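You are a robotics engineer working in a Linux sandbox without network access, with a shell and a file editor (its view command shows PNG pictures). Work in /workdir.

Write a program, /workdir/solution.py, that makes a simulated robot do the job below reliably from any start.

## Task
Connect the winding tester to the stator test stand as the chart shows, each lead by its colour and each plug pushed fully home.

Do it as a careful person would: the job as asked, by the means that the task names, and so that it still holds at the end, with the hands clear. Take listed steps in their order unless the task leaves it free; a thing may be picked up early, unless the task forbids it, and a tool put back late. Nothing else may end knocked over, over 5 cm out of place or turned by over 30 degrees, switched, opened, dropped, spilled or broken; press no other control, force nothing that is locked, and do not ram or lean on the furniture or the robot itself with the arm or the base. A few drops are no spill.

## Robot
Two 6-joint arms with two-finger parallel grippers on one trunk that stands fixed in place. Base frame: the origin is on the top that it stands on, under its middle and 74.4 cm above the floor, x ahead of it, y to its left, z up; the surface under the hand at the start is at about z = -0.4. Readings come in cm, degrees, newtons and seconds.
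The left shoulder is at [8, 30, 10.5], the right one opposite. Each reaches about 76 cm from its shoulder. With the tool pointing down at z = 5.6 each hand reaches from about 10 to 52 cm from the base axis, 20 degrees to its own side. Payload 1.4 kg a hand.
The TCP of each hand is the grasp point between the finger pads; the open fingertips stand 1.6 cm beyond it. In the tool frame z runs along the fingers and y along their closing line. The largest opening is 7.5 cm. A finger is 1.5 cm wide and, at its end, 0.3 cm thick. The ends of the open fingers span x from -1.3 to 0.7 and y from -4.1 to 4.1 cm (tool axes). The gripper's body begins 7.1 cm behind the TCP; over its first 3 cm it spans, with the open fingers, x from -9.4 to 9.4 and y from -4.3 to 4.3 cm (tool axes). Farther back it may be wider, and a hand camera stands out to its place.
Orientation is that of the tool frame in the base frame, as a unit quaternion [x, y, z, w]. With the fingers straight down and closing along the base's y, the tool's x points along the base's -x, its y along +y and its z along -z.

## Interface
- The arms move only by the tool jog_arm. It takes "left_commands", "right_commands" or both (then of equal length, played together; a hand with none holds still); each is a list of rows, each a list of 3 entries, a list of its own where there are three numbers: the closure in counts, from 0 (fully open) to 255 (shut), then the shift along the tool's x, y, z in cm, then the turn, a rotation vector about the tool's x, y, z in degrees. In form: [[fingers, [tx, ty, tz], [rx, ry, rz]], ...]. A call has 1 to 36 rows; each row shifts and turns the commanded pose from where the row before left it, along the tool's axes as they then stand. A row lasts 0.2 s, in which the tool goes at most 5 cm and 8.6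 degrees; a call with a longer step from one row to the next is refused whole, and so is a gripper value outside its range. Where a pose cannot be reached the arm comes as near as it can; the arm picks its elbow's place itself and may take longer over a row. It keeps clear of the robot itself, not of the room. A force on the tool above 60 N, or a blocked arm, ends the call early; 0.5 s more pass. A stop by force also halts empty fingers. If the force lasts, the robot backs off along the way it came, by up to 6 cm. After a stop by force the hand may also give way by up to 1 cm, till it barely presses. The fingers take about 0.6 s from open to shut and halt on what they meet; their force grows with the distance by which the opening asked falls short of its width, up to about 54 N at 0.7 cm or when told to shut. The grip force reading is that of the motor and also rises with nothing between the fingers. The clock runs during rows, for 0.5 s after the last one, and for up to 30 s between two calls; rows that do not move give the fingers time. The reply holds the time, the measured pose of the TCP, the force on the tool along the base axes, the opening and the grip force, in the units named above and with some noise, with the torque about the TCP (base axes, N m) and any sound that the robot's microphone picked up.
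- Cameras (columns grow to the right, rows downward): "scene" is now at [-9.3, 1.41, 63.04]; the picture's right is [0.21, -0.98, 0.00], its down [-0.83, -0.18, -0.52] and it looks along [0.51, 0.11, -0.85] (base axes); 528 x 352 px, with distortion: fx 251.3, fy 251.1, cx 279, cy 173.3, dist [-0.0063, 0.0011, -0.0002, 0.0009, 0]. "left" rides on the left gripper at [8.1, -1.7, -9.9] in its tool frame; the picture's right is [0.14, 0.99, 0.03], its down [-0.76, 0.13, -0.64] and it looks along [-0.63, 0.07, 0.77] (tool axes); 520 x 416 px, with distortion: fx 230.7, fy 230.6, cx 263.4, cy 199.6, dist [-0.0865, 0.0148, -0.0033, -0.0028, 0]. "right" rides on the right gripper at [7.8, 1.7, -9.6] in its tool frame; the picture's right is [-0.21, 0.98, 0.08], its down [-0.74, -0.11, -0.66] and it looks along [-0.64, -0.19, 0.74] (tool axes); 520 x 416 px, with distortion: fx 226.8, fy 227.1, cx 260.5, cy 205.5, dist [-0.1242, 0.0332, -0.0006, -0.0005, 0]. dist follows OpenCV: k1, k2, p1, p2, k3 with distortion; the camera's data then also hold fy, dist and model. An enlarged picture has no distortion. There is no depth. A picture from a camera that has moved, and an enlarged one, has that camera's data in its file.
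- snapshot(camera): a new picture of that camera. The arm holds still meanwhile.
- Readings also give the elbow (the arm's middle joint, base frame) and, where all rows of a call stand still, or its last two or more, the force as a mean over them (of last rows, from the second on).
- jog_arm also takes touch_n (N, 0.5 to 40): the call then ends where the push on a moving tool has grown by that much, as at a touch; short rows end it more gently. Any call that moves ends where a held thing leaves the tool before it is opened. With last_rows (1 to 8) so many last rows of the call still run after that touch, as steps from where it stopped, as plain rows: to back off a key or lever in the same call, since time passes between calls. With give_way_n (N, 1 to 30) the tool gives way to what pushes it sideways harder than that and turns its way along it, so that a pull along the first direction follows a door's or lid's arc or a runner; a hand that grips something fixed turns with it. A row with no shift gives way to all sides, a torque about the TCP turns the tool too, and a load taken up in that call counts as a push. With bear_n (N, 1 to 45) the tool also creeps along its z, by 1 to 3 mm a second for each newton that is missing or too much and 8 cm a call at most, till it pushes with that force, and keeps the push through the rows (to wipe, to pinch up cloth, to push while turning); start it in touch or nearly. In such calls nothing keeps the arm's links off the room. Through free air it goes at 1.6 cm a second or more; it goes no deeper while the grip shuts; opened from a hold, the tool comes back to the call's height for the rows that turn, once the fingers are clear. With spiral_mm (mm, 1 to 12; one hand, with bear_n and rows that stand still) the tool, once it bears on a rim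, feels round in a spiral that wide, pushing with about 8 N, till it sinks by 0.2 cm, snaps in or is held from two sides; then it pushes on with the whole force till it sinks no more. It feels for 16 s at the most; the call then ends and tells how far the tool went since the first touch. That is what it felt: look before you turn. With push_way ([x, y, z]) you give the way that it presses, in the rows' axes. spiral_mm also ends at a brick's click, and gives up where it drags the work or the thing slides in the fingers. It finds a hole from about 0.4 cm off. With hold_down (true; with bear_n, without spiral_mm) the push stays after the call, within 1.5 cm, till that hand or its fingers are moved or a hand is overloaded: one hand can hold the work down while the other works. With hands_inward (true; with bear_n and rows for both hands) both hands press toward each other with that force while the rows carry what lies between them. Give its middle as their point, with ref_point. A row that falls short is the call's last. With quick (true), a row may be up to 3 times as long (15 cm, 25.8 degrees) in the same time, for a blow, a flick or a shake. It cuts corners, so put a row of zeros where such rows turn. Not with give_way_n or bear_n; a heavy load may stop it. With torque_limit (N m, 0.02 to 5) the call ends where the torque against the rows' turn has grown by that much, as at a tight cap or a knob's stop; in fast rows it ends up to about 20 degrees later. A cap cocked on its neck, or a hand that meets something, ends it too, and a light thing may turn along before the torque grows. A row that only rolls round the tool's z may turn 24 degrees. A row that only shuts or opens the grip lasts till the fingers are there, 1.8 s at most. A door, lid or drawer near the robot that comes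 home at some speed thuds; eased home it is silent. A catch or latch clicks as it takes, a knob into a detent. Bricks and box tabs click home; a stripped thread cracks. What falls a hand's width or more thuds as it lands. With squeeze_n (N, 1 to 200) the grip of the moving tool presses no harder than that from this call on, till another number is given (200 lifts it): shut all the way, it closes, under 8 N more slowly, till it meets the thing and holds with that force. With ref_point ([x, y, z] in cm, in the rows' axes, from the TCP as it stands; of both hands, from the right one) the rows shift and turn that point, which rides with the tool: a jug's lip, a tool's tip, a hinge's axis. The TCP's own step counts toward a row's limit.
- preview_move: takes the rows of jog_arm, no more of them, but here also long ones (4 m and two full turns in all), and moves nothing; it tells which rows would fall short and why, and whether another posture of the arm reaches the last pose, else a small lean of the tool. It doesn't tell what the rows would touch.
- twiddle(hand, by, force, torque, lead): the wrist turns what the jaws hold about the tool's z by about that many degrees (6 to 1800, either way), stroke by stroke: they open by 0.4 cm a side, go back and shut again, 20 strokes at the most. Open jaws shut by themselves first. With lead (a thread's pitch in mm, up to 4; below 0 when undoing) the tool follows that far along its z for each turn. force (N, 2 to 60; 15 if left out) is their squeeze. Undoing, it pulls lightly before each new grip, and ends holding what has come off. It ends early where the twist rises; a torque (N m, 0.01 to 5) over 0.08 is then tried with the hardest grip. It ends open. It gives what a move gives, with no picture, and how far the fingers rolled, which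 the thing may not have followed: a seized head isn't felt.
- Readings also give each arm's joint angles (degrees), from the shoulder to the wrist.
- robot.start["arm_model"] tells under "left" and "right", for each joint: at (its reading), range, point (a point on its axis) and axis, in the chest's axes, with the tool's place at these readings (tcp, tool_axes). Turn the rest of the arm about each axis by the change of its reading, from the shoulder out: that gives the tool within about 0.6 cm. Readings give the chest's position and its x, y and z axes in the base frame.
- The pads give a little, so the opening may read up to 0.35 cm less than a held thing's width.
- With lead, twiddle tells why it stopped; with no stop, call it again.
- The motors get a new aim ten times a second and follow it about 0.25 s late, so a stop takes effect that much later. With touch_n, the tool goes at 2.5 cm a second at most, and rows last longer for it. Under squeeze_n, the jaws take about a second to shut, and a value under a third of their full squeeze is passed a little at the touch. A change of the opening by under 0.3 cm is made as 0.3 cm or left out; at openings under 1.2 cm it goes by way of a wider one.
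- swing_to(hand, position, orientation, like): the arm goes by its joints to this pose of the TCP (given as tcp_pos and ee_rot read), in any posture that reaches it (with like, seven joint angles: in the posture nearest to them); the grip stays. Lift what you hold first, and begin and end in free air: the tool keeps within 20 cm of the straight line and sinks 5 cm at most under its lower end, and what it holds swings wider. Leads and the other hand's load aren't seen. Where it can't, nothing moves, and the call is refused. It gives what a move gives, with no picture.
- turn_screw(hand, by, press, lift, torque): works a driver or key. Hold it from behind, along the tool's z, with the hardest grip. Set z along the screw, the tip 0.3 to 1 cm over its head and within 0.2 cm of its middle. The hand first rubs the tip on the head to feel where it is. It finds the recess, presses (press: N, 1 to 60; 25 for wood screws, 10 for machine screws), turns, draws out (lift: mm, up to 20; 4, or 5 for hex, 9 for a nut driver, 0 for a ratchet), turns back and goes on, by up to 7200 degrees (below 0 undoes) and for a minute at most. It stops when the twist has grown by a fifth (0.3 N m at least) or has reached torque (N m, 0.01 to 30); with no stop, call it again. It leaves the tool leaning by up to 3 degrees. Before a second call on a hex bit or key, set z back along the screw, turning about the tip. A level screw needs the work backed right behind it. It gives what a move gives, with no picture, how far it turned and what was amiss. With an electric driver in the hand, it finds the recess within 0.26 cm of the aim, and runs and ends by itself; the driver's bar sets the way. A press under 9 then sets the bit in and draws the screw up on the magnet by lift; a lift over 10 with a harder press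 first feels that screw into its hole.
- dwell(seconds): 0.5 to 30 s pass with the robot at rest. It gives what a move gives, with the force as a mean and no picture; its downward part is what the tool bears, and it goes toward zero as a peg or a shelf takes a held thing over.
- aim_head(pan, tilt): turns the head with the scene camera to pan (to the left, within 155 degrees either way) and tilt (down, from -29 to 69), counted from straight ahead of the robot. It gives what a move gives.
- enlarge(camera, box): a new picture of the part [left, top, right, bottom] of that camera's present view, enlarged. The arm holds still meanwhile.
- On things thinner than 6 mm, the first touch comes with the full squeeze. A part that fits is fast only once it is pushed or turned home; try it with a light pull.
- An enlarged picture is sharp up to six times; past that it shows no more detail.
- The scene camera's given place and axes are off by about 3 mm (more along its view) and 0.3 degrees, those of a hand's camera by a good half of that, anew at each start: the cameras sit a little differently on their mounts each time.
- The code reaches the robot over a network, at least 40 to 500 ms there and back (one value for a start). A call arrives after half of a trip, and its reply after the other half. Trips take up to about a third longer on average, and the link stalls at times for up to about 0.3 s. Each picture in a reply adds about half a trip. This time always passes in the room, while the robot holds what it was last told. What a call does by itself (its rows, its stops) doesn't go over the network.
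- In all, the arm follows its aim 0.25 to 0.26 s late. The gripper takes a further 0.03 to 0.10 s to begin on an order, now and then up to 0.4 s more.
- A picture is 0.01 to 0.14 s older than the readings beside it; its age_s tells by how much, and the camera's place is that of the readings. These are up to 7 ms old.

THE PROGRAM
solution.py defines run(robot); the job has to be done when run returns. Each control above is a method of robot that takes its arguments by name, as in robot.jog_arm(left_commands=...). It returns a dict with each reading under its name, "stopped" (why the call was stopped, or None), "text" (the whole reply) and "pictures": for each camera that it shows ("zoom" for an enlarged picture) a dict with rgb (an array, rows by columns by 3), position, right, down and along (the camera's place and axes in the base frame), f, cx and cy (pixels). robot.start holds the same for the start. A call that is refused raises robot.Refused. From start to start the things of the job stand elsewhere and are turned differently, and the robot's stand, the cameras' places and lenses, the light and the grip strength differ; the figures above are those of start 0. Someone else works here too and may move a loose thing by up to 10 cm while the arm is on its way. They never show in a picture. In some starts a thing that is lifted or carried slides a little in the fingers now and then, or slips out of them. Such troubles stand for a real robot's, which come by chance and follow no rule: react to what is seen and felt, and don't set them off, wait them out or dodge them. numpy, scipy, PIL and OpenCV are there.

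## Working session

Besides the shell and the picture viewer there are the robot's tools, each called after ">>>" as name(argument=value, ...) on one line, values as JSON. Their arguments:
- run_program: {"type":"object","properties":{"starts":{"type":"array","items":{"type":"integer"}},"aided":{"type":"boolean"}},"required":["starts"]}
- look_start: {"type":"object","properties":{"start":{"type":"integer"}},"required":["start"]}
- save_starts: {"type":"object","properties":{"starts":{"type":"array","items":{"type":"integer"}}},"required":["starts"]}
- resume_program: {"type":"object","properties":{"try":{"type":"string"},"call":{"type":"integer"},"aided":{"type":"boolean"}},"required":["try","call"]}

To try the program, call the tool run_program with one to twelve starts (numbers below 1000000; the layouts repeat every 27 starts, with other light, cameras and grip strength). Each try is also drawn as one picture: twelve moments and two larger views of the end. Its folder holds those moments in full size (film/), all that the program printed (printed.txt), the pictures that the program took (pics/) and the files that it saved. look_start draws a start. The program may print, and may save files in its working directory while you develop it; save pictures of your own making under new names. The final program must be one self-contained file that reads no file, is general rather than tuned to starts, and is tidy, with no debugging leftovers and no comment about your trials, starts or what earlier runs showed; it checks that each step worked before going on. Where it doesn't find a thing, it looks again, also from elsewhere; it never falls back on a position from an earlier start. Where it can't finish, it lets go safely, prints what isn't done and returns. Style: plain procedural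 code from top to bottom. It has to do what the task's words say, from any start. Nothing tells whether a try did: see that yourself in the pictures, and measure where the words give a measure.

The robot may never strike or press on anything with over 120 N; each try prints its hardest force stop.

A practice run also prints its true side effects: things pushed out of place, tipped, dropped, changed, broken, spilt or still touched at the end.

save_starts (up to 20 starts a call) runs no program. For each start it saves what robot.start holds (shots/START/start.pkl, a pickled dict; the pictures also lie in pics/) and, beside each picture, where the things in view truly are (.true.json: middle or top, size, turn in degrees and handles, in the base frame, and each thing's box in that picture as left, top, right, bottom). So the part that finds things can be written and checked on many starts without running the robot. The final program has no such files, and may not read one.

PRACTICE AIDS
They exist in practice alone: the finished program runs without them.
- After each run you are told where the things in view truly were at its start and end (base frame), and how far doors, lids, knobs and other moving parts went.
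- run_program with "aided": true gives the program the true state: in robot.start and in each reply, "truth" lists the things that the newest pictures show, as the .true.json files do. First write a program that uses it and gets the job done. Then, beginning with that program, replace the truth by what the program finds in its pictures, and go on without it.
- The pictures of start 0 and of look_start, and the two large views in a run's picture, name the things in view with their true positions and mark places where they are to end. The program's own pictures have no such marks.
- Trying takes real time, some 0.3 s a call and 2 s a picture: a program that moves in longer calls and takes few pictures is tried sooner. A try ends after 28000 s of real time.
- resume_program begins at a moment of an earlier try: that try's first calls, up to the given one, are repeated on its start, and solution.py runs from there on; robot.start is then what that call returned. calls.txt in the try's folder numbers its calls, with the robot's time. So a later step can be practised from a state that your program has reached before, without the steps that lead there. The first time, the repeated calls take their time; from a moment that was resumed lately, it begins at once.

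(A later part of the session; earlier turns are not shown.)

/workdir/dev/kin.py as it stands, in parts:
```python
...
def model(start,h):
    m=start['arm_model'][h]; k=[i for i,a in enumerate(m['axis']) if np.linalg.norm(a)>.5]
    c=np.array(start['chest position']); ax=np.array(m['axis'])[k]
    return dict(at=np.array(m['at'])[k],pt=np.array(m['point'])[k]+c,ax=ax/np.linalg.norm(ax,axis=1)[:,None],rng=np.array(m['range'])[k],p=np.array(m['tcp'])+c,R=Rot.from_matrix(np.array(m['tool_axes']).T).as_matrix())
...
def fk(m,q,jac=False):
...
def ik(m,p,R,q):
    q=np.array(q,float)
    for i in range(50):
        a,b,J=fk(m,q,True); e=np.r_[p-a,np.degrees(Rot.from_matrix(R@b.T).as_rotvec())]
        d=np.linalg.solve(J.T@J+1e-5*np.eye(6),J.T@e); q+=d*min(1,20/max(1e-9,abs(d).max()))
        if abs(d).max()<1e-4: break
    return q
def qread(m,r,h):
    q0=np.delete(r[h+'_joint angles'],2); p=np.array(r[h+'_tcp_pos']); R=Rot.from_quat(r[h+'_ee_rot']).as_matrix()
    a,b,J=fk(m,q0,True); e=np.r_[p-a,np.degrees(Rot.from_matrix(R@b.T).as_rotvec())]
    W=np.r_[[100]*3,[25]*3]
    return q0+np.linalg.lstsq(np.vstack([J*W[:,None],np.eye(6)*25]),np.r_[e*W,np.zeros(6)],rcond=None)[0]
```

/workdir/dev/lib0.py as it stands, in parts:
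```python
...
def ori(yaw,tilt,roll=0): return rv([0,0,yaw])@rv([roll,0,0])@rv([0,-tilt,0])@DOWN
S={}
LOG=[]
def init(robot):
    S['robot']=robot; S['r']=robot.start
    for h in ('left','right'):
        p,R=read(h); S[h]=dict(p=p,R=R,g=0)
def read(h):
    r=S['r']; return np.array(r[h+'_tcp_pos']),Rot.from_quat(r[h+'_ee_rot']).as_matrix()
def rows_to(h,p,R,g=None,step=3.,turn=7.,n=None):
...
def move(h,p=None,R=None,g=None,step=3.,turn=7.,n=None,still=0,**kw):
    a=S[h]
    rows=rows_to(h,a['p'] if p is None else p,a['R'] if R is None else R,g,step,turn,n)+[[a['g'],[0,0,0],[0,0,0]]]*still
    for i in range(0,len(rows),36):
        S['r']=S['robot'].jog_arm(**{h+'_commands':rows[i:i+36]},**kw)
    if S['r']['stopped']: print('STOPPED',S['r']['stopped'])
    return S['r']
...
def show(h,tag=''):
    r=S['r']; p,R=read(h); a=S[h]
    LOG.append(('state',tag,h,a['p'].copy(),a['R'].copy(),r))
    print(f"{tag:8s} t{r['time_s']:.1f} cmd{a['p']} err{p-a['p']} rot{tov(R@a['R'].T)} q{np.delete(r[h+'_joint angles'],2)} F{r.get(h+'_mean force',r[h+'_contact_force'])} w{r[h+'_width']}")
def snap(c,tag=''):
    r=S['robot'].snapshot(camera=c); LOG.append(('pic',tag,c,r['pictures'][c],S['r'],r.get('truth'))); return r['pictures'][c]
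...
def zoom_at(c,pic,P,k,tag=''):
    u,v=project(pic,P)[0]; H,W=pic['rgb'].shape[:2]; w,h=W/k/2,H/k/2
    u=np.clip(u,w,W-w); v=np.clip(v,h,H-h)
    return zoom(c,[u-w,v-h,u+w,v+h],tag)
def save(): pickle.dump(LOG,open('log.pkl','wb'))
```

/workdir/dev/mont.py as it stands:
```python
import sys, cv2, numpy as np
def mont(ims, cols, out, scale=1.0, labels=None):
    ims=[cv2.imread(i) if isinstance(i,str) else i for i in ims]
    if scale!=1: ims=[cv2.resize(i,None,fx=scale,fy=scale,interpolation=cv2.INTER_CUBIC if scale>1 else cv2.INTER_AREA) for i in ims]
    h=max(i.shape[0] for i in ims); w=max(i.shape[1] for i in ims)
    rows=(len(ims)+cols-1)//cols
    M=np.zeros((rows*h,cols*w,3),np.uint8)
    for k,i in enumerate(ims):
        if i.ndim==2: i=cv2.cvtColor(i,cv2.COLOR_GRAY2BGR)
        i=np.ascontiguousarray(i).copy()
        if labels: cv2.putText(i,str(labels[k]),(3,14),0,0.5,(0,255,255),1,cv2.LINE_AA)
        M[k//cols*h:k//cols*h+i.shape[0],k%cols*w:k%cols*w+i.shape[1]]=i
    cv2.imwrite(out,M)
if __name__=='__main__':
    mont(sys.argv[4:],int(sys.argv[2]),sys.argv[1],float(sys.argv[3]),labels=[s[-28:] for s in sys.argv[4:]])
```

View /workdir/view/m1.png

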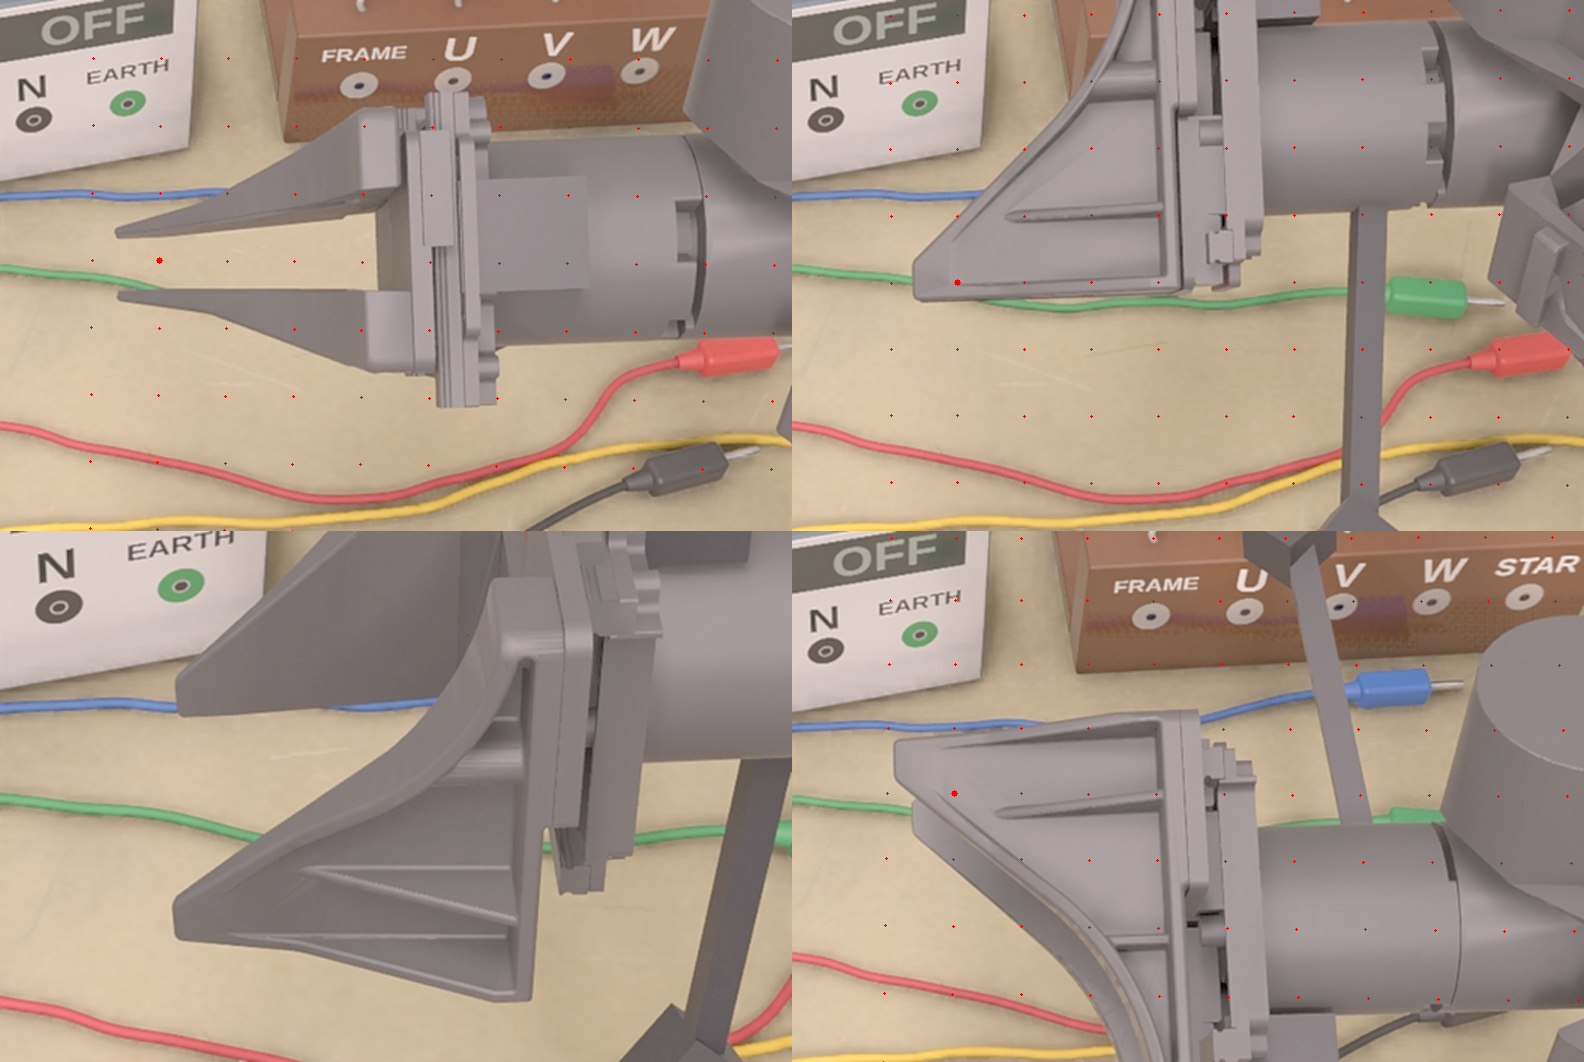

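```bash
cd /workdir; mkdir -p parts
cat > parts/10_head.py <<'E'
"""Connect the winding tester to the stator test stand as the chart shows.

Lengths are in cm and angles in degrees. A pose is a pair (position, 3 x 3 axes).
The sizes of the things are nominal; the scale seen at the sockets multiplies them.
"""
import itertools

import cv2
import numpy as np
from scipy import ndimage
from scipy.optimize import least_squares, linear_sum_assignment
from scipy.spatial.transform import Rotation

HANDS = ("left", "right")
SIDE = {"left": 1.0, "right": -1.0}
COLOURS = ("red", "yellow", "blue", "black", "green")
UP = np.array([0.0, 0.0, 1.0])

SOCKET_PITCH = 4.4
SOCKET_HEIGHT = 3.85
DISC_RADIUS = 0.87
DEVICE_WIDTH = 24.0
DEVICE_DEPTH = 13.0
PANEL_HEIGHT = {"tester": 11.2, "stand": 7.4}
STATOR_HEIGHT = 14.6

MAP_X = (4.0, 64.0)
MAP_Y = (-56.0, 54.0)
MAP_RES = 10.0
PRINT_RES = 20.0


# ---------------------------------------------------------------- geometry

def unit(v):
    return np.asarray(v, float) / np.linalg.norm(v, axis=-1, keepdims=True)


def turn(vector):
    return Rotation.from_rotvec(np.radians(vector)).as_matrix()


def turn_vector(axes):
    return np.degrees(Rotation.from_matrix(axes).as_rotvec())


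def heading(direction):
    return np.degrees(np.arctan2(direction[1], direction[0]))


def wrap(angle):
    return (angle + 180.0) % 360.0 - 180.0


def chain(outer, inner):
    return outer[0] + outer[1] @ inner[0], outer[1] @ inner[1]


def invert(pose):
    return -pose[1].T @ pose[0], pose[1].T


def place(pose, points):
    return pose[0] + np.asarray(points, float) @ pose[1].T


def nudge(pose, change):
    """The pose shifted along and turned about its own axes."""
    return chain(pose, (np.asarray(change[:3], float), turn(change[3:])))


def gap(pose, goal):
    """Shift and turn, in the outer axes, that lead from the pose to the goal."""
    return np.r_[goal[0] - pose[0], turn_vector(goal[1] @ pose[1].T)]


# ---------------------------------------------------------------- pictures

def as_view(picture):
    axes = np.array([picture["right"], picture["down"], picture["along"]], float).T
    return {"image": np.asarray(picture["rgb"], np.float32),
            "pose": (np.array(picture["position"], float), Rotation.from_matrix(axes).as_matrix()),
            "f": np.array([picture["f"], picture.get("fy", picture["f"])], float),
            "centre": np.array([picture["cx"], picture["cy"]], float) - PIXEL_ORIGIN,
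            "dist": picture.get("dist")}


PIXEL_ORIGIN = 0.5


def project(view, points):
    local = (np.asarray(points, float) - view["pose"][0]) @ view["pose"][1]
    depth = np.maximum(local[..., 2], 1e-3)
    x, y = np.clip(local[..., 0] / depth, -50, 50), np.clip(local[..., 1] / depth, -50, 50)
    if view["dist"] is not None:
        k1, k2, p1, p2, k3 = view["dist"]
        r2 = np.minimum(x * x + y * y, 3.0)
        radial = 1 + r2 * (k1 + r2 * (k2 + r2 * k3))
        x, y = (x * radial + 2 * p1 * x * y + p2 * (r2 + 2 * x * x),
                y * radial + p1 * (r2 + 2 * y * y) + 2 * p2 * x * y)
    return np.stack([x, y], -1) * view["f"] + view["centre"]


def resample(view, points):
    """The picture's colours at a grid of points, and how far inside the picture each lies."""
    pixels = project(view, points).astype(np.float32)
    rows, columns = view["image"].shape[:2]
    inside = np.minimum(pixels, [columns - 1, rows - 1] - pixels).min(-1)
    pixels = np.clip(pixels, -2, max(rows, columns) + 2)
    image = cv2.remap(view["image"], pixels, None, cv2.INTER_CUBIC, borderMode=cv2.BORDER_REPLICATE)
    return np.clip(image, 0, 255), inside


def sample(image, pixels):
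    """Bilinear samples at an array of (column, row) pairs."""
    pixels = np.asarray(pixels, np.float32)
    flat = pixels.reshape(-1, pixels.shape[-2], 2)
    values = cv2.remap(image, flat, None, cv2.INTER_LINEAR, borderMode=cv2.BORDER_REPLICATE)
    return values.reshape(pixels.shape[:-1] + image.shape[2:])


def blur(image, sigma):
    return cv2.GaussianBlur(image, (0, 0), sigma)


def map_points(height):
    x, y = np.meshgrid(np.arange(MAP_X[1], MAP_X[0], -1 / MAP_RES),
                       np.arange(MAP_Y[1], MAP_Y[0], -1 / MAP_RES), indexing="ij")
    return np.stack([x, y, np.full_like(x, height)], -1)


def map_pixels(points):
    points = np.asarray(points, float)
    return np.stack([MAP_Y[1] - points[..., 1], MAP_X[1] - points[..., 0]], -1) * MAP_RES


def table_map(views, height):
    """The pictures laid together on a level plane, as if seen from above."""
    points = map_points(height)
    image = np.zeros(points.shape, np.float32)
    best = np.full(points.shape[:2], -1e9)
    for view in views:
        part, inside = resample(view, points)
        image[inside > best] = part[inside > best]
        best = np.maximum(best, inside)
    return image, best > 0


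def peak_offset(before, at, after):
    """Where the parabola through three samples peaks, counted from the middle one."""
    return np.clip(0.5 * (after - before) / np.maximum(2 * at - before - after, 1e-9), -1, 1)


def circle(count):
    angles = np.arange(count) * 2 * np.pi / count
    return np.stack([np.cos(angles), np.sin(angles)], -1)


E
cat > parts/20_panels.py <<'E'
# ---------------------------------------------------------------- the two panels
# A panel's frame lies at its middle socket: x into the device, y to the left, z up.

def socket_places(device):
    return np.outer(np.arange(2, -3, -1) * SOCKET_PITCH * device["scale"], [0, 1, 0])


def panel_pose(cell, x, y, yaw, scale):
    return np.array([x, y, cell["table"] + SOCKET_HEIGHT * scale]), turn([0, 0, yaw])


def find_socket_rows(cell, views):
    """Rough poses of the devices, from rows of five evenly spaced discs."""
    height = cell["table"] + SOCKET_HEIGHT
    image, seen = table_map(views, height)
    image = np.log(blur(image, 0.8) + 12)
    steps = np.array([np.roll(image, np.round(5.0 * way).astype(int), (0, 1))
                      - np.roll(image, np.round(11.0 * way).astype(int), (0, 1)) for way in circle(12)])
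    mean = steps.mean(0)
    contrast = np.linalg.norm(mean, axis=-1)
    spread = np.sort(np.linalg.norm(steps - mean, axis=-1), axis=0)[:10].mean(0)
    score = contrast / (contrast + 3 * spread + 0.15) * seen
    peaks = (score == ndimage.maximum_filter(score, 15)) & (score > 0.42)
    spots = map_points(height)[peaks]
    near = ndimage.maximum_filter(score, 3)
    found = {}
    for first, last in itertools.permutations(spots, 2):
        across = first - last
        scale = np.linalg.norm(across) / (4 * SOCKET_PITCH)
        if not 0.85 < scale < 1.1 or abs(across[0]) > 1.2 * across[1]:
            continue
        pixels = map_pixels(np.linspace(first, last, 5))
        scores = np.sort(sample(near, pixels))
        kind = "stand" if sample(mean, pixels).mean() > 0 else "tester"
        if scores[1] > 0.42 and scores.mean() > found.get(kind, {"score": 0})["score"]:
            middle = (first + last) / 2
            found[kind] = {"kind": kind, "score": scores.mean(), "scale": scale,
                           "pose": panel_pose(cell, middle[0], middle[1], heading(across) - 90, scale)}
    return found


def panel_grid(device, margin=0.0):
    """Points of the panel's face in its own frame, as the rows and columns of a picture."""
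    half = round(DEVICE_WIDTH / 2 * device["scale"] * PRINT_RES)
    top = round((PANEL_HEIGHT[device["kind"]] - SOCKET_HEIGHT) * device["scale"] * PRINT_RES)
    bottom = round(SOCKET_HEIGHT * device["scale"] * PRINT_RES)
    extra = round(margin * PRINT_RES)
    z, y = np.mgrid[top + extra:-bottom - extra - 1:-1, half + extra:-half - extra - 1:-1] / PRINT_RES
    return np.stack([np.zeros_like(y), y, z], -1)


def panel_pixels(grid, points):
    return (grid[0, 0, 1:] - np.asarray(points)[..., 1:]) * PRINT_RES


def disc_centre(image, guess, radius):
    """Centre of the disc whose rim lies about that far from the guess, and how unround it is."""
    ways = circle(48)
    radii = np.arange(0.62 * radius, 1.38 * radius, 0.5)
    profile = sample(image, guess + ways[:, None] * radii[:, None])
    slope = np.linalg.norm(np.gradient(profile, axis=1), axis=-1)
    best = slope[:, 1:-1].argmax(1) + 1
    each = np.arange(len(ways))
    rim = ways * (radii[best] + 0.5 * peak_offset(*(slope[each, best + k] for k in (-1, 0, 1))))[:, None]
    fit = least_squares(lambda c: np.linalg.norm(rim - c[:2], axis=1) - c[2], [0, 0, radius],
                        loss="cauchy", f_scale=0.7)
    return guess + fit.x[:2], np.median(np.abs(fit.fun))


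def measure_panel(cell, device, view):
    """Refines a device's pose in a close picture and keeps its print. False if it doesn't fit."""
    for _ in range(3):
        grid = panel_grid(device)
        image = blur(resample(view, place(device["pose"], grid))[0], 1.0)
        discs = [disc_centre(image, guess, DISC_RADIUS * device["scale"] * PRINT_RES)
                 for guess in panel_pixels(grid, socket_places(device))]
        centres = np.array([np.r_[0, grid[0, 0, 1:] - centre / PRINT_RES] for centre, _ in discs])
        seen = project(view, place(device["pose"], centres))

        def misfit(guess):
            sockets = place(panel_pose(cell, *guess), socket_places({"scale": guess[3]}))
            return (project(view, sockets) - seen).ravel()

        fit = least_squares(misfit, [*device["pose"][0][:2], heading(device["pose"][1][:, 0]), device["scale"]])
        device.update(pose=panel_pose(cell, *fit.x), scale=fit.x[3])
    grid = panel_grid(device)
    image, inside = resample(view, place(device["pose"], grid))
    note("panel", device["kind"], fit.x, np.abs(fit.fun).max(), max(d[1] for d in discs))  #DBG
    if np.abs(fit.fun).max() > 1.0 or max(unround for _, unround in discs) > 0.8:
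        return False
    sockets = panel_pixels(grid, socket_places(device)).round().astype(int)
    allowed = np.zeros(image.shape[:2], np.uint8)
    allowed[22:-22, 22:-22] = inside[22:-22, 22:-22] > 16
    for socket in sockets:
        cv2.circle(allowed, socket.tolist(), 24, 0, -1)
    corners = cv2.goodFeaturesToTrack(blur(image.mean(-1), 1.5), 70, 0.02, 13, mask=allowed, blockSize=15)
    marks = [(*socket, 22) for socket in sockets] + [(*corner, 14) for corner in corners[:, 0].astype(int)]
    device.update(print=image, marks=marks)
    return True


def match_scores(image, device, mark, reach):
    """Correlation of one patch of the print with a picture of the panel that has a margin of reach."""
    column, row, half = mark
    rows, columns = device["print"].shape[:2]
    top, bottom = max(row - half, 0), min(row + half + 1, rows)
    left, right = max(column - half, 0), min(column + half + 1, columns)
    return cv2.matchTemplate(image[top:bottom + 2 * reach, left:right + 2 * reach],
                             blur(device["print"], 1.0)[top:bottom, left:right], cv2.TM_CCOEFF_NORMED)


def match_marks(device, view, camera, reach):
    """For each mark of the print: its place on the panel and its correlation round where it should show."""
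    image, inside = resample({**view, "pose": camera}, panel_grid(device, reach / PRINT_RES))
    image[inside < 0] = image.mean((0, 1))
    image = blur(image, 1.0) + np.indices(image.shape).sum(0).astype(np.float32) % 2
    grid = panel_grid(device)
    return (np.array([grid[row, column] for column, row, _ in device["marks"]]),
            np.array([match_scores(image, device, mark, reach) for mark in device["marks"]]))


def fit_camera(view, camera, expected, points, shifts, noise):
    """The camera pose that explains marks seen shifted on the panel, held loosely to the expected one."""
    seen = project({**view, "pose": camera}, points - np.c_[np.zeros(len(shifts)), shifts] / PRINT_RES)
    per_cm = view["f"][0] / np.linalg.norm(points - camera[0], axis=1, keepdims=True)

    def misfit(change):
        pose = nudge(camera, change)
        error = (project({**view, "pose": pose}, points) - seen) / per_cm / noise
        return np.r_[error.ravel(), gap(expected[0], pose) / expected[1]]

    fit = least_squares(misfit, np.zeros(6), loss="soft_l1")
    fit = least_squares(misfit, fit.x, loss="cauchy", f_scale=1.5)
    return nudge(camera, fit.x), np.linalg.norm(fit.fun[:-6].reshape(-1, 2), axis=1) * noise


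def locate_camera(device, view, doubt):
    """Pose of a hand's camera in the panel's frame, found from the print, or None.

    doubt is how many degrees the view's own pose may be off."""
    camera = chain(invert(device["pose"]), view["pose"])
    expected = camera, np.r_[[5.0] * 3, [doubt] * 3]
    reach = 90
    points, scores = match_marks(device, view, camera, reach)
    votes = ndimage.maximum_filter(np.clip(scores - 0.55, 0, 1) ** 2, (1, 7, 7))[:, ::2, ::2]
    spread = -(points - points.mean(0))[:, 1:] * PRINT_RES
    best = 0, None
    for slant, stretch in itertools.product(np.arange(-5, 6) * 0.025, np.arange(-3, 4) * 0.03):
        shifts = stretch * spread + slant * spread[:, ::-1] * [-1, 1]
        total = sum(np.roll(vote, -np.round(shift[::-1] / 2).astype(int), (0, 1))
                    for vote, shift in zip(votes, shifts))
        if total.max() > best[0]:
            best = total.max(), shifts + 2 * np.array(np.unravel_index(total.argmax(), total.shape))[::-1] - reach
    if best[1] is None:
        return None
    camera, _ = fit_camera(view, camera, expected, points, best[1], 0.5)
    for reach, noise in ((12, 0.08), (6, 0.03), (4, 0.02)):
        points, scores = match_marks(device, view, camera, reach)
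        kept, shifts = [], []
        for point, score in zip(points, scores):
            row, column = np.unravel_index(score.argmax(), score.shape)
            if score.max() > 0.78 and 0 < row < 2 * reach and 0 < column < 2 * reach:
                kept.append(point)
                shifts.append([column - reach + peak_offset(*score[row, column - 1:column + 2]),
                               row - reach + peak_offset(*score[row - 1:row + 2, column])])
        if len(kept) < 5:
            return None
        camera, errors = fit_camera(view, camera, expected, np.array(kept), np.array(shifts), noise)
    good = np.array(kept)[errors < 0.06]
    STAT.update(marks=len(points), kept=len(kept), good=len(good), med=round(float(np.median(errors)), 3))  #DBG
    return camera if len(good) >= max(5, 0.6 * len(kept)) and np.ptp(good[:, 1]) > 3.5 else None


E
cat > dev/pre.py <<'E'
import pickle,sys,json,os,glob,time
sys.path.insert(0,'/workdir/dev')
import numpy as np, cv2
from mont import mont
np.set_printoptions(precision=2,suppress=True,linewidth=200)
STAT={}; VERB=[True]
def note(*a):
    if VERB[0]: print(*a)
def keep(*a,**k): pass
for f in sorted(glob.glob('/workdir/parts/*.py')): exec(compile(open(f).read(),f,'exec'))
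def bgr(im): return np.ascontiguousarray(np.clip(im,0,255).astype(np.uint8)[...,::-1])
E
cat > dev/a4.py <<'E'
exec(open('dev/pre.py').read())
import kin
out={}
for s in (0,1,3,4,5,7,9,10,11,14,22,23):
    L=pickle.load(open(f'runs/005_start{s}/log.pkl','rb'))
    cell={'table':-0.55}
    t=time.time()
    D=find_socket_rows(cell,[as_view(l[3]) for l in L if l[1]=='tile'])
    print(s,{k:(round(float(d['score']),2),d['pose'][0]) for k,d in D.items()},round(time.time()-t,1))
    for k,d in D.items():
        if not measure_panel(cell,d,[as_view(l[3]) for l in L if l[1]==k][0]): print('FAIL'); continue
        h='left' if k=='tester' else 'right'
        for l in L:
            if l[1]=='panel' and l[2]==h:
                v=as_view(l[3]); t=time.time(); c=locate_camera(d,v,5)
                if c is None: print('  none',STAT); continue
                c=chain(d['pose'],c); r=l[4]
                tool=np.array(r[h+'_tcp_pos']),Rotation.from_quat(r[h+'_ee_rot']).as_matrix()
                true=chain(c,chain(invert(v['pose']),tool)); g=gap(tool,true)
                out.setdefault((s,h),[]).append((tool,true,r))
                if s in (0,11): print('  ',h,g,tool[1].T@g[3:],STAT,round(time.time()-t,1))
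pickle.dump(out,open('dev/poses.pkl','wb'))
E
python3 dev/a4.py
```

```text
0 {'tester': (0.72, array([47.2 , 13.8 ,  3.26])), 'stand': (0.8, array([ 41.05, -18.7 ,   3.19]))} 0.9
panel tester [ 47.26  13.85 -17.42   0.99] 0.053116045918159216 0.17796053547982282
   left [ 0.67  1.13 -0.1   3.22  1.08 -1.15] [-2.85  1.08  1.88] {'marks': 56, 'kept': 30, 'good': 29, 'med': 0.008} 0.6
   left [ 0.51  1.04 -0.15  3.1   0.89 -1.48] [-2.61  0.91  2.23] {'marks': 56, 'kept': 23, 'good': 23, 'med': 0.014} 0.6
   left [ 0.3   0.97 -0.21  2.63  1.18 -1.55] [-2.16  1.15  2.17] {'marks': 56, 'kept': 28, 'good': 28, 'med': 0.012} 0.6
   left [ 0.82  1.24 -0.11  3.51  0.84 -1.3 ] [-3.06  0.88  2.15] {'marks': 56, 'kept': 19, 'good': 19, 'med': 0.007} 0.7
   left [ 0.55  1.06 -0.2   3.14  0.95 -1.93] [-2.68 -0.13  2.7 ] {'marks': 56, 'kept': 17, 'good': 17, 'med': 0.018} 0.6
   left [ 0.51  1.08 -0.26  3.36  0.33 -0.85] [-2.74  1.44  1.6 ] {'marks': 56, 'kept': 16, 'good': 15, 'med': 0.013} 0.7
   left [ 0.61  1.06  0.02  2.38  0.15 -2.16] [-2.36  0.17  2.18] {'marks': 56, 'kept': 10, 'good': 10, 'med': 0.014} 0.7
panel stand [ 41.13 -18.67  -5.78   0.98] 0.06473711076876043 0.14182594760198697
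   right [ 0.58  0.3   0.02  0.36 -0.72 -0.87] [-0.12 -0.74  0.92] {'marks': 18, 'kept': 14, 'good': 14, 'med': 0.006} 0.3
   right [ 0.49  0.51 -0.1   0.03 -1.27 -0.98] [ 0.23 -1.28  0.94] {'marks': 18, 'kept': 6, 'good': 6, 'med': 0.007} 0.3
   right [ 0.58  0.34 -0.21  0.36 -1.44 -0.59] [-0.19 -1.45  0.65] {'marks': 18, 'kept': 9, 'good': 9, 'med': 0.01} 0.3
   right [ 0.65  0.27 -0.12  0.08 -1.05 -0.55] [ 0.05 -1.04  0.56] {'marks': 18, 'kept': 11, 'good': 11, 'med': 0.006} 0.3
   right [ 0.49  0.25 -0.02  0.03 -0.72 -1.35] [ 0.57 -0.69  1.24] {'marks': 18, 'kept': 9, 'good': 9, 'med': 0.005} 0.3
   right [ 0.64  0.36 -0.05  0.38 -0.94 -0.71] [-0.47 -0.77  0.86] {'marks': 18, 'kept': 14, 'good': 14, 'med': 0.004} 0.3
   right [ 0.67  0.54 -0.01 -0.63 -0.71 -1.49] [ 0.64 -0.7   1.49] {'marks': 18, 'kept': 7, 'good': 7, 'med': 0.01} 0.2
1 {'stand': (0.83, array([ 49.25, -15.65,   3.11])), 'tester': (0.77, array([42.3 ,  9.35,  3.04]))} 0.8
panel stand [ 49.47 -15.74   9.44   0.95] 0.043870973628997945 0.1362407320865877
  none {'marks': 18, 'kept': 6, 'good': 6, 'med': 0.007}
panel tester [42.54  9.35  7.13  0.95] 0.04897775206939059 0.3364503347450416
  none {'marks': 51, 'kept': 21, 'good': 12, 'med': 0.056}
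3 {'tester': (0.82, array([44.  ,  3.25,  3.28])), 'stand': (0.81, array([ 41.75, -24.8 ,   3.3 ]))} 0.8
panel tester [44.09  3.3   0.58  0.99] 0.5648296957864432 0.9928800348238793
FAIL
panel stand [ 41.66 -24.79   1.2    1.  ] 0.04147877979312398 0.35519302125188545
  none {'marks': 18, 'kept': 5, 'good': 4, 'med': 0.009}
  none {'marks': 18, 'kept': 10, 'good': 9, 'med': 0.024}
4 {'stand': (0.77, array([ 47.25, -21.3 ,   3.35])), 'tester': (0.8, array([43.45,  7.25,  3.38]))} 0.8
panel stand [ 47.25 -21.22   4.04   1.01] 0.07725962491028326 0.19561304184198391
panel tester [43.45  7.23 13.24  1.02] 0.06452563511993503 0.20598114678988289
5 {'tester': (0.72, array([46.1 , 22.7 ,  3.32])), 'stand': (0.84, array([ 42.15, -11.65,   3.28]))} 0.8
panel tester [ 46.07  22.65 -10.39   1.  ] 0.05619174213885003 0.12777826209143228
  none {'marks': 49, 'kept': 26, 'good': 26, 'med': 0.009}
panel stand [ 42.13 -11.65  -2.9    1.  ] 0.04673272447672616 0.1748442824192722
  none {'marks': 16, 'kept': 8, 'good': 8, 'med': 0.01}
  none {'marks': 16, 'kept': 10, 'good': 10, 'med': 0.003}
7 {'tester': (0.67, array([45.75, 19.05,  3.03])), 'stand': (0.81, array([ 42.35, -10.95,   3.01]))} 0.8
panel tester [ 46.01  19.19 -10.23   0.93] 0.07387823397272086 0.12292987788650223
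  none {'marks': 48, 'kept': 6, 'good': 6, 'med': 0.005}
panel stand [ 42.54 -11.1   -8.47   0.93] 0.0706562418479848 0.15714835562399454
  none {'marks': 16, 'kept': 11, 'good': 11, 'med': 0.005}
9 {'stand': (0.78, array([ 49.05, -16.25,   3.28])), 'tester': (0.78, array([43.5 , 10.9 ,  3.28]))} 0.8
panel stand [ 49.08 -16.28  15.1    1.  ] 0.030665806194519973 0.13544964599476828
panel tester [43.6  10.93 14.09  1.  ] 0.044601050272660814 0.10913882072711267
10 {'tester': (0.8, array([45.85, 11.4 ,  3.22])), 'stand': (0.84, array([ 41.45, -15.4 ,   3.24]))} 0.8
panel tester [45.96 11.39 -1.94  0.98] 0.03459794259714499 0.10914228778885438
panel stand [ 41.49 -15.4  -11.08   0.98] 0.0201691904414929 0.12173486136187073
  none {'marks': 18, 'kept': 5, 'good': 5, 'med': 0.015}
11 {'tester': (0.77, array([45.1 , 17.05,  3.11])), 'stand': (0.74, array([ 41.75, -14.9 ,   3.13]))} 0.8
panel tester [45.25 17.08 -2.91  0.96] 0.049342850091704804 0.17259665422289583
   left [-0.17 -0.68  0.45 -1.57 -3.63  0.73] [ 1.31 -3.64 -1.1 ] {'marks': 53, 'kept': 34, 'good': 34, 'med': 0.012} 0.6
   left [-0.23 -0.9   0.34 -1.59 -4.03  0.88] [ 1.31 -4.04 -1.23] {'marks': 53, 'kept': 29, 'good': 29, 'med': 0.009} 0.6
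   left [-0.01 -0.49  0.47 -0.75 -3.9   0.97] [ 0.51 -3.88 -1.17] {'marks': 53, 'kept': 26, 'good': 26, 'med': 0.011} 0.6
   left [-0.31 -0.99  0.32 -1.98 -3.57  0.86] [ 1.66 -3.59 -1.3 ] {'marks': 53, 'kept': 14, 'good': 14, 'med': 0.01} 0.6
   left [-0.26 -1.18  0.32 -1.78 -3.8   0.84] [ 2.61 -3.02 -1.55] {'marks': 53, 'kept': 27, 'good': 25, 'med': 0.012} 0.6
   left [-0.23 -0.85  0.47 -1.62 -3.42  1.03] [ 0.13 -3.75 -1.14] {'marks': 53, 'kept': 28, 'good': 27, 'med': 0.012} 0.6
   left [-0.09 -0.71 -0.05 -1.02 -4.73  0.52] [ 0.94 -4.74 -0.54] {'marks': 53, 'kept': 15, 'good': 13, 'med': 0.015} 0.6
panel stand [ 41.9  -14.91  12.61   0.96] 0.03953912522516134 0.20900000537915453
   right [ 0.3  -0.26  0.28  0.78 -0.75 -0.96] [-0.5  -0.76  1.12] {'marks': 20, 'kept': 18, 'good': 18, 'med': 0.007} 0.3
   right [ 0.23 -0.17  0.27  0.71 -0.65 -0.74] [-0.5  -0.66  0.89] {'marks': 20, 'kept': 16, 'good': 16, 'med': 0.007} 0.3
   right [ 0.36 -0.17  0.24  0.46  0.09 -1.3 ] [-0.11  0.08  1.38] {'marks': 20, 'kept': 9, 'good': 9, 'med': 0.009} 0.3
   right [ 0.29 -0.34  0.11  0.64 -1.64 -0.91] [-0.41 -1.63  1.06] {'marks': 20, 'kept': 5, 'good': 5, 'med': 0.01} 0.3
   right [ 0.27 -0.18  0.38  0.43 -0.29 -1.48] [ 0.1  -0.41  1.51] {'marks': 20, 'kept': 13, 'good': 13, 'med': 0.008} 0.3
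   right [ 0.27 -0.26  0.34  0.72 -0.41 -1.02] [-0.52 -0.17  1.19] {'marks': 20, 'kept': 12, 'good': 11, 'med': 0.005} 0.2
   right [ 0.41 -0.17  0.09  0.38 -1.04 -0.94] [-0.37 -1.03  0.95] {'marks': 20, 'kept': 16, 'good': 16, 'med': 0.005} 0.3
14 {'tester': (0.78, array([46.3 ,  1.6 ,  3.26])), 'stand': (0.81, array([ 39.1 , -26.1 ,   3.22]))} 0.8
panel tester [ 46.32   1.58 -13.11   0.98] 1.0605690819423046 2.0582983962909474
FAIL
panel stand [ 39.13 -26.12  -2.41   0.98] 0.06317561547609785 0.14703276429106715
22 {'tester': (0.8, array([46.7 ,  3.7 ,  3.03])), 'stand': (0.84, array([ 40.05, -23.7 ,   3.07]))} 0.8
panel tester [46.97  3.8  -8.55  0.94] 0.05942167964747114 0.20668689680103292
panel stand [ 40.19 -23.85 -23.18   0.95] 0.04338320794141737 0.13625767991996085
23 {'stand': (0.86, array([ 46.7 , -15.  ,   3.01])), 'tester': (0.71, array([42.9 , 12.75,  3.03]))} 0.8
panel stand [ 46.87 -15.05  -4.74   0.93] 0.019866468085524502 0.16773053836757246
  none {'marks': 18, 'kept': 8, 'good': 8, 'med': 0.006}
  none {'marks': 18, 'kept': 12, 'good': 12, 'med': 0.007}
panel tester [ 43.18  12.88 -10.44   0.93] 0.057967698644489474 0.11327701929663725
```

```bash
cd /workdir; cat > dev/e4.py <<'E'
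def jrows(h,m,Q):
    rows=[]
    for q in Q:
        p,R=fk(m,q); rows+=rows_to(h,p,R,n=1)
    S['r']=S['robot'].jog_arm(**{h+'_commands':rows})
def run(robot):
    init(robot); h='left'; m=model(robot.start,h)
    move('left',[24,37,16],ori(20,10))
    move('right',[24,-37,16],ori(-20,10))
    S['r']=robot.aim_head(pan=0,tilt=55)
    p=snap('scene','scene')
    for P in ([42,27,0],[42,0,0],[42,-28,0]):
        zoom_at('scene',p,P,850/p['f'],'tile')
    zoom_at('scene',p,[44,13,5],1150/p['f'],'tester')
    move(h,[33,13,9],ori(0,38),g=208)
    move(h,[39,13,5],ori(0,38),still=4)
    q0=ik(m,S[h]['p'],S[h]['R'],np.delete(S['r'][h+'_joint angles'],2))
    def rec(tag,qc,pic=True):
        LOG.append(('j',tag,qc.copy(),qread(m,S['r'],h),robot.snapshot(camera=h)['pictures'][h] if pic else None,S['r']))
    one=np.ones(6)*np.array([.5,1,-1,.5,.5,.5])
    for a in np.r_[np.arange(0,2.5,.125),np.arange(2.5,-2.5,-.125)]:
        q=q0+a*one; jrows(h,m,[q]*3); rec('ramp',q)
    for n in (1,3,8):
      for sg in (1,-1):
        for k in range(3):
            jrows(h,m,[q0-sg*1.5*one,q0-sg*3*one,q0-sg*3*one]+[q0-sg*3*one*(1-(i+1)/n) for i in range(n)]+[q0]*3); rec(f'app{n}{sg:+}',q0)
    for rep in (1,2):
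      for sg in (1,-1,1,-1):
        N=16//rep*2
        Q=[q0+sg*one*(2.2-1.8*i/N)*(-1)**i for i in range(N) for _ in range(rep)]
        jrows(h,m,Q+[q0]*3); rec(f'dith{rep}{sg:+}',q0)
    save()
E
cat dev/lib0.py dev/kin.py dev/e4.py > solution.py
cat > dev/a5.py <<'E'
exec(open('dev/pre.py').read())
import kin
VERB[0]=False
run=sys.argv[1]; s=run.split('start')[1]
L=pickle.load(open(f'runs/{run}/log.pkl','rb')); st=pickle.load(open(f'shots/{s}/start.pkl','rb')); h='left'; m=kin.model(st,h)
cell={'table':-0.55}
d=find_socket_rows(cell,[as_view(l[3]) for l in L if l[1]=='tile'])['tester']
measure_panel(cell,d,[as_view(l[3]) for l in L if l[1]=='tester'][0])
for l in L:
    if l[0]!='j': continue
    _,tag,qc,q,pic,r=l
    g=None
    if pic is not None:
        v=as_view(pic); c=locate_camera(d,v,5)
        if c is not None:
            tool=kin.fk(m,q); true=chain(chain(d['pose'],c),chain(invert(v['pose']),tool)); g=gap(tool,true)
    print(tag,(qc-q),g)
E
```

```text
(no output)
```

>>> run_program(starts=[10])

```text
start 10: the program ran to its end; ended at 195 s after 182 calls; force stops 0; side effects: none; picture: runs/007_start10/film.png
truly, at the start (base frame, cm): red test lead middle [23.8, -9.5, -0.3]; red plug middle [32.0, 13.7, 0.1], turned -81.0 degrees; red plug middle [21.2, -34.4, 0.1], turned -169.0 degrees; yellow test lead middle [20.4, -9.9, -0.3]; yellow plug middle [20.1, 13.9, 0.1], turned -41.0 degrees; blue test lead middle [37.5, 4.8, 0.2]; blue plug middle [37.7, 29.6, 0.2], turned -91.0 degrees; blue plug middle [36.7, -20.9, 0.1], turned 176.0 degrees; black test lead middle [37.3, 4.6, -0.1]; black plug middle [42.1, 30.1, 0.1], turned 99.0 degrees; black plug middle [28.9, -19.7, 0.1], turned -145.0 degrees; green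 test lead middle [33.2, -8.8, -0.3]; green plug middle [36.7, 16.8, 0.1], turned -82.0 degrees; green plug middle [29.6, -34.5, 0.1], turned -60.0 degrees; stator test stand middle [46.9, -15.9, 6.5], turned -101.0 degrees; winding tester middle [51.3, 11.5, 4.9], turned -92.0 degrees
truly, at the end (base frame, cm): red test lead middle [23.8, -9.5, -0.3]; red plug middle [32.0, 13.7, 0.1], turned -81.0 degrees; red plug middle [21.2, -34.4, 0.1], turned -169.0 degrees; yellow test lead middle [20.4, -9.9, -0.3]; yellow plug middle [20.1, 13.9, 0.1], turned -41.0 degrees; yellow plug middle [13.8, -32.8, 0.1], turned -104.0 degrees; blue test lead middle [37.5, 4.8, 0.2]; blue plug middle [37.7, 29.6, 0.2], turned -91.0 degrees; blue plug middle [36.7, -20.9, 0.1], turned 176.0 degrees; black test lead middle [37.3, 4.6, -0.1]; black plug middle [42.1, 30.1, 0.1], turned 99.0 degrees; black plug middle [28.9, -19.7, 0.1], turned -145.0 degrees; green test lead middle [33.2, -8.8, -0.3]; green plug middle [36.7, 16.8, 0.1], turned -82.0 degrees; green plug middle [29.6, -34.5, 0.1], turned -60.0 degrees; winding tester middle [51.3, 11.5, 4.9], turned -92.0 degrees
```

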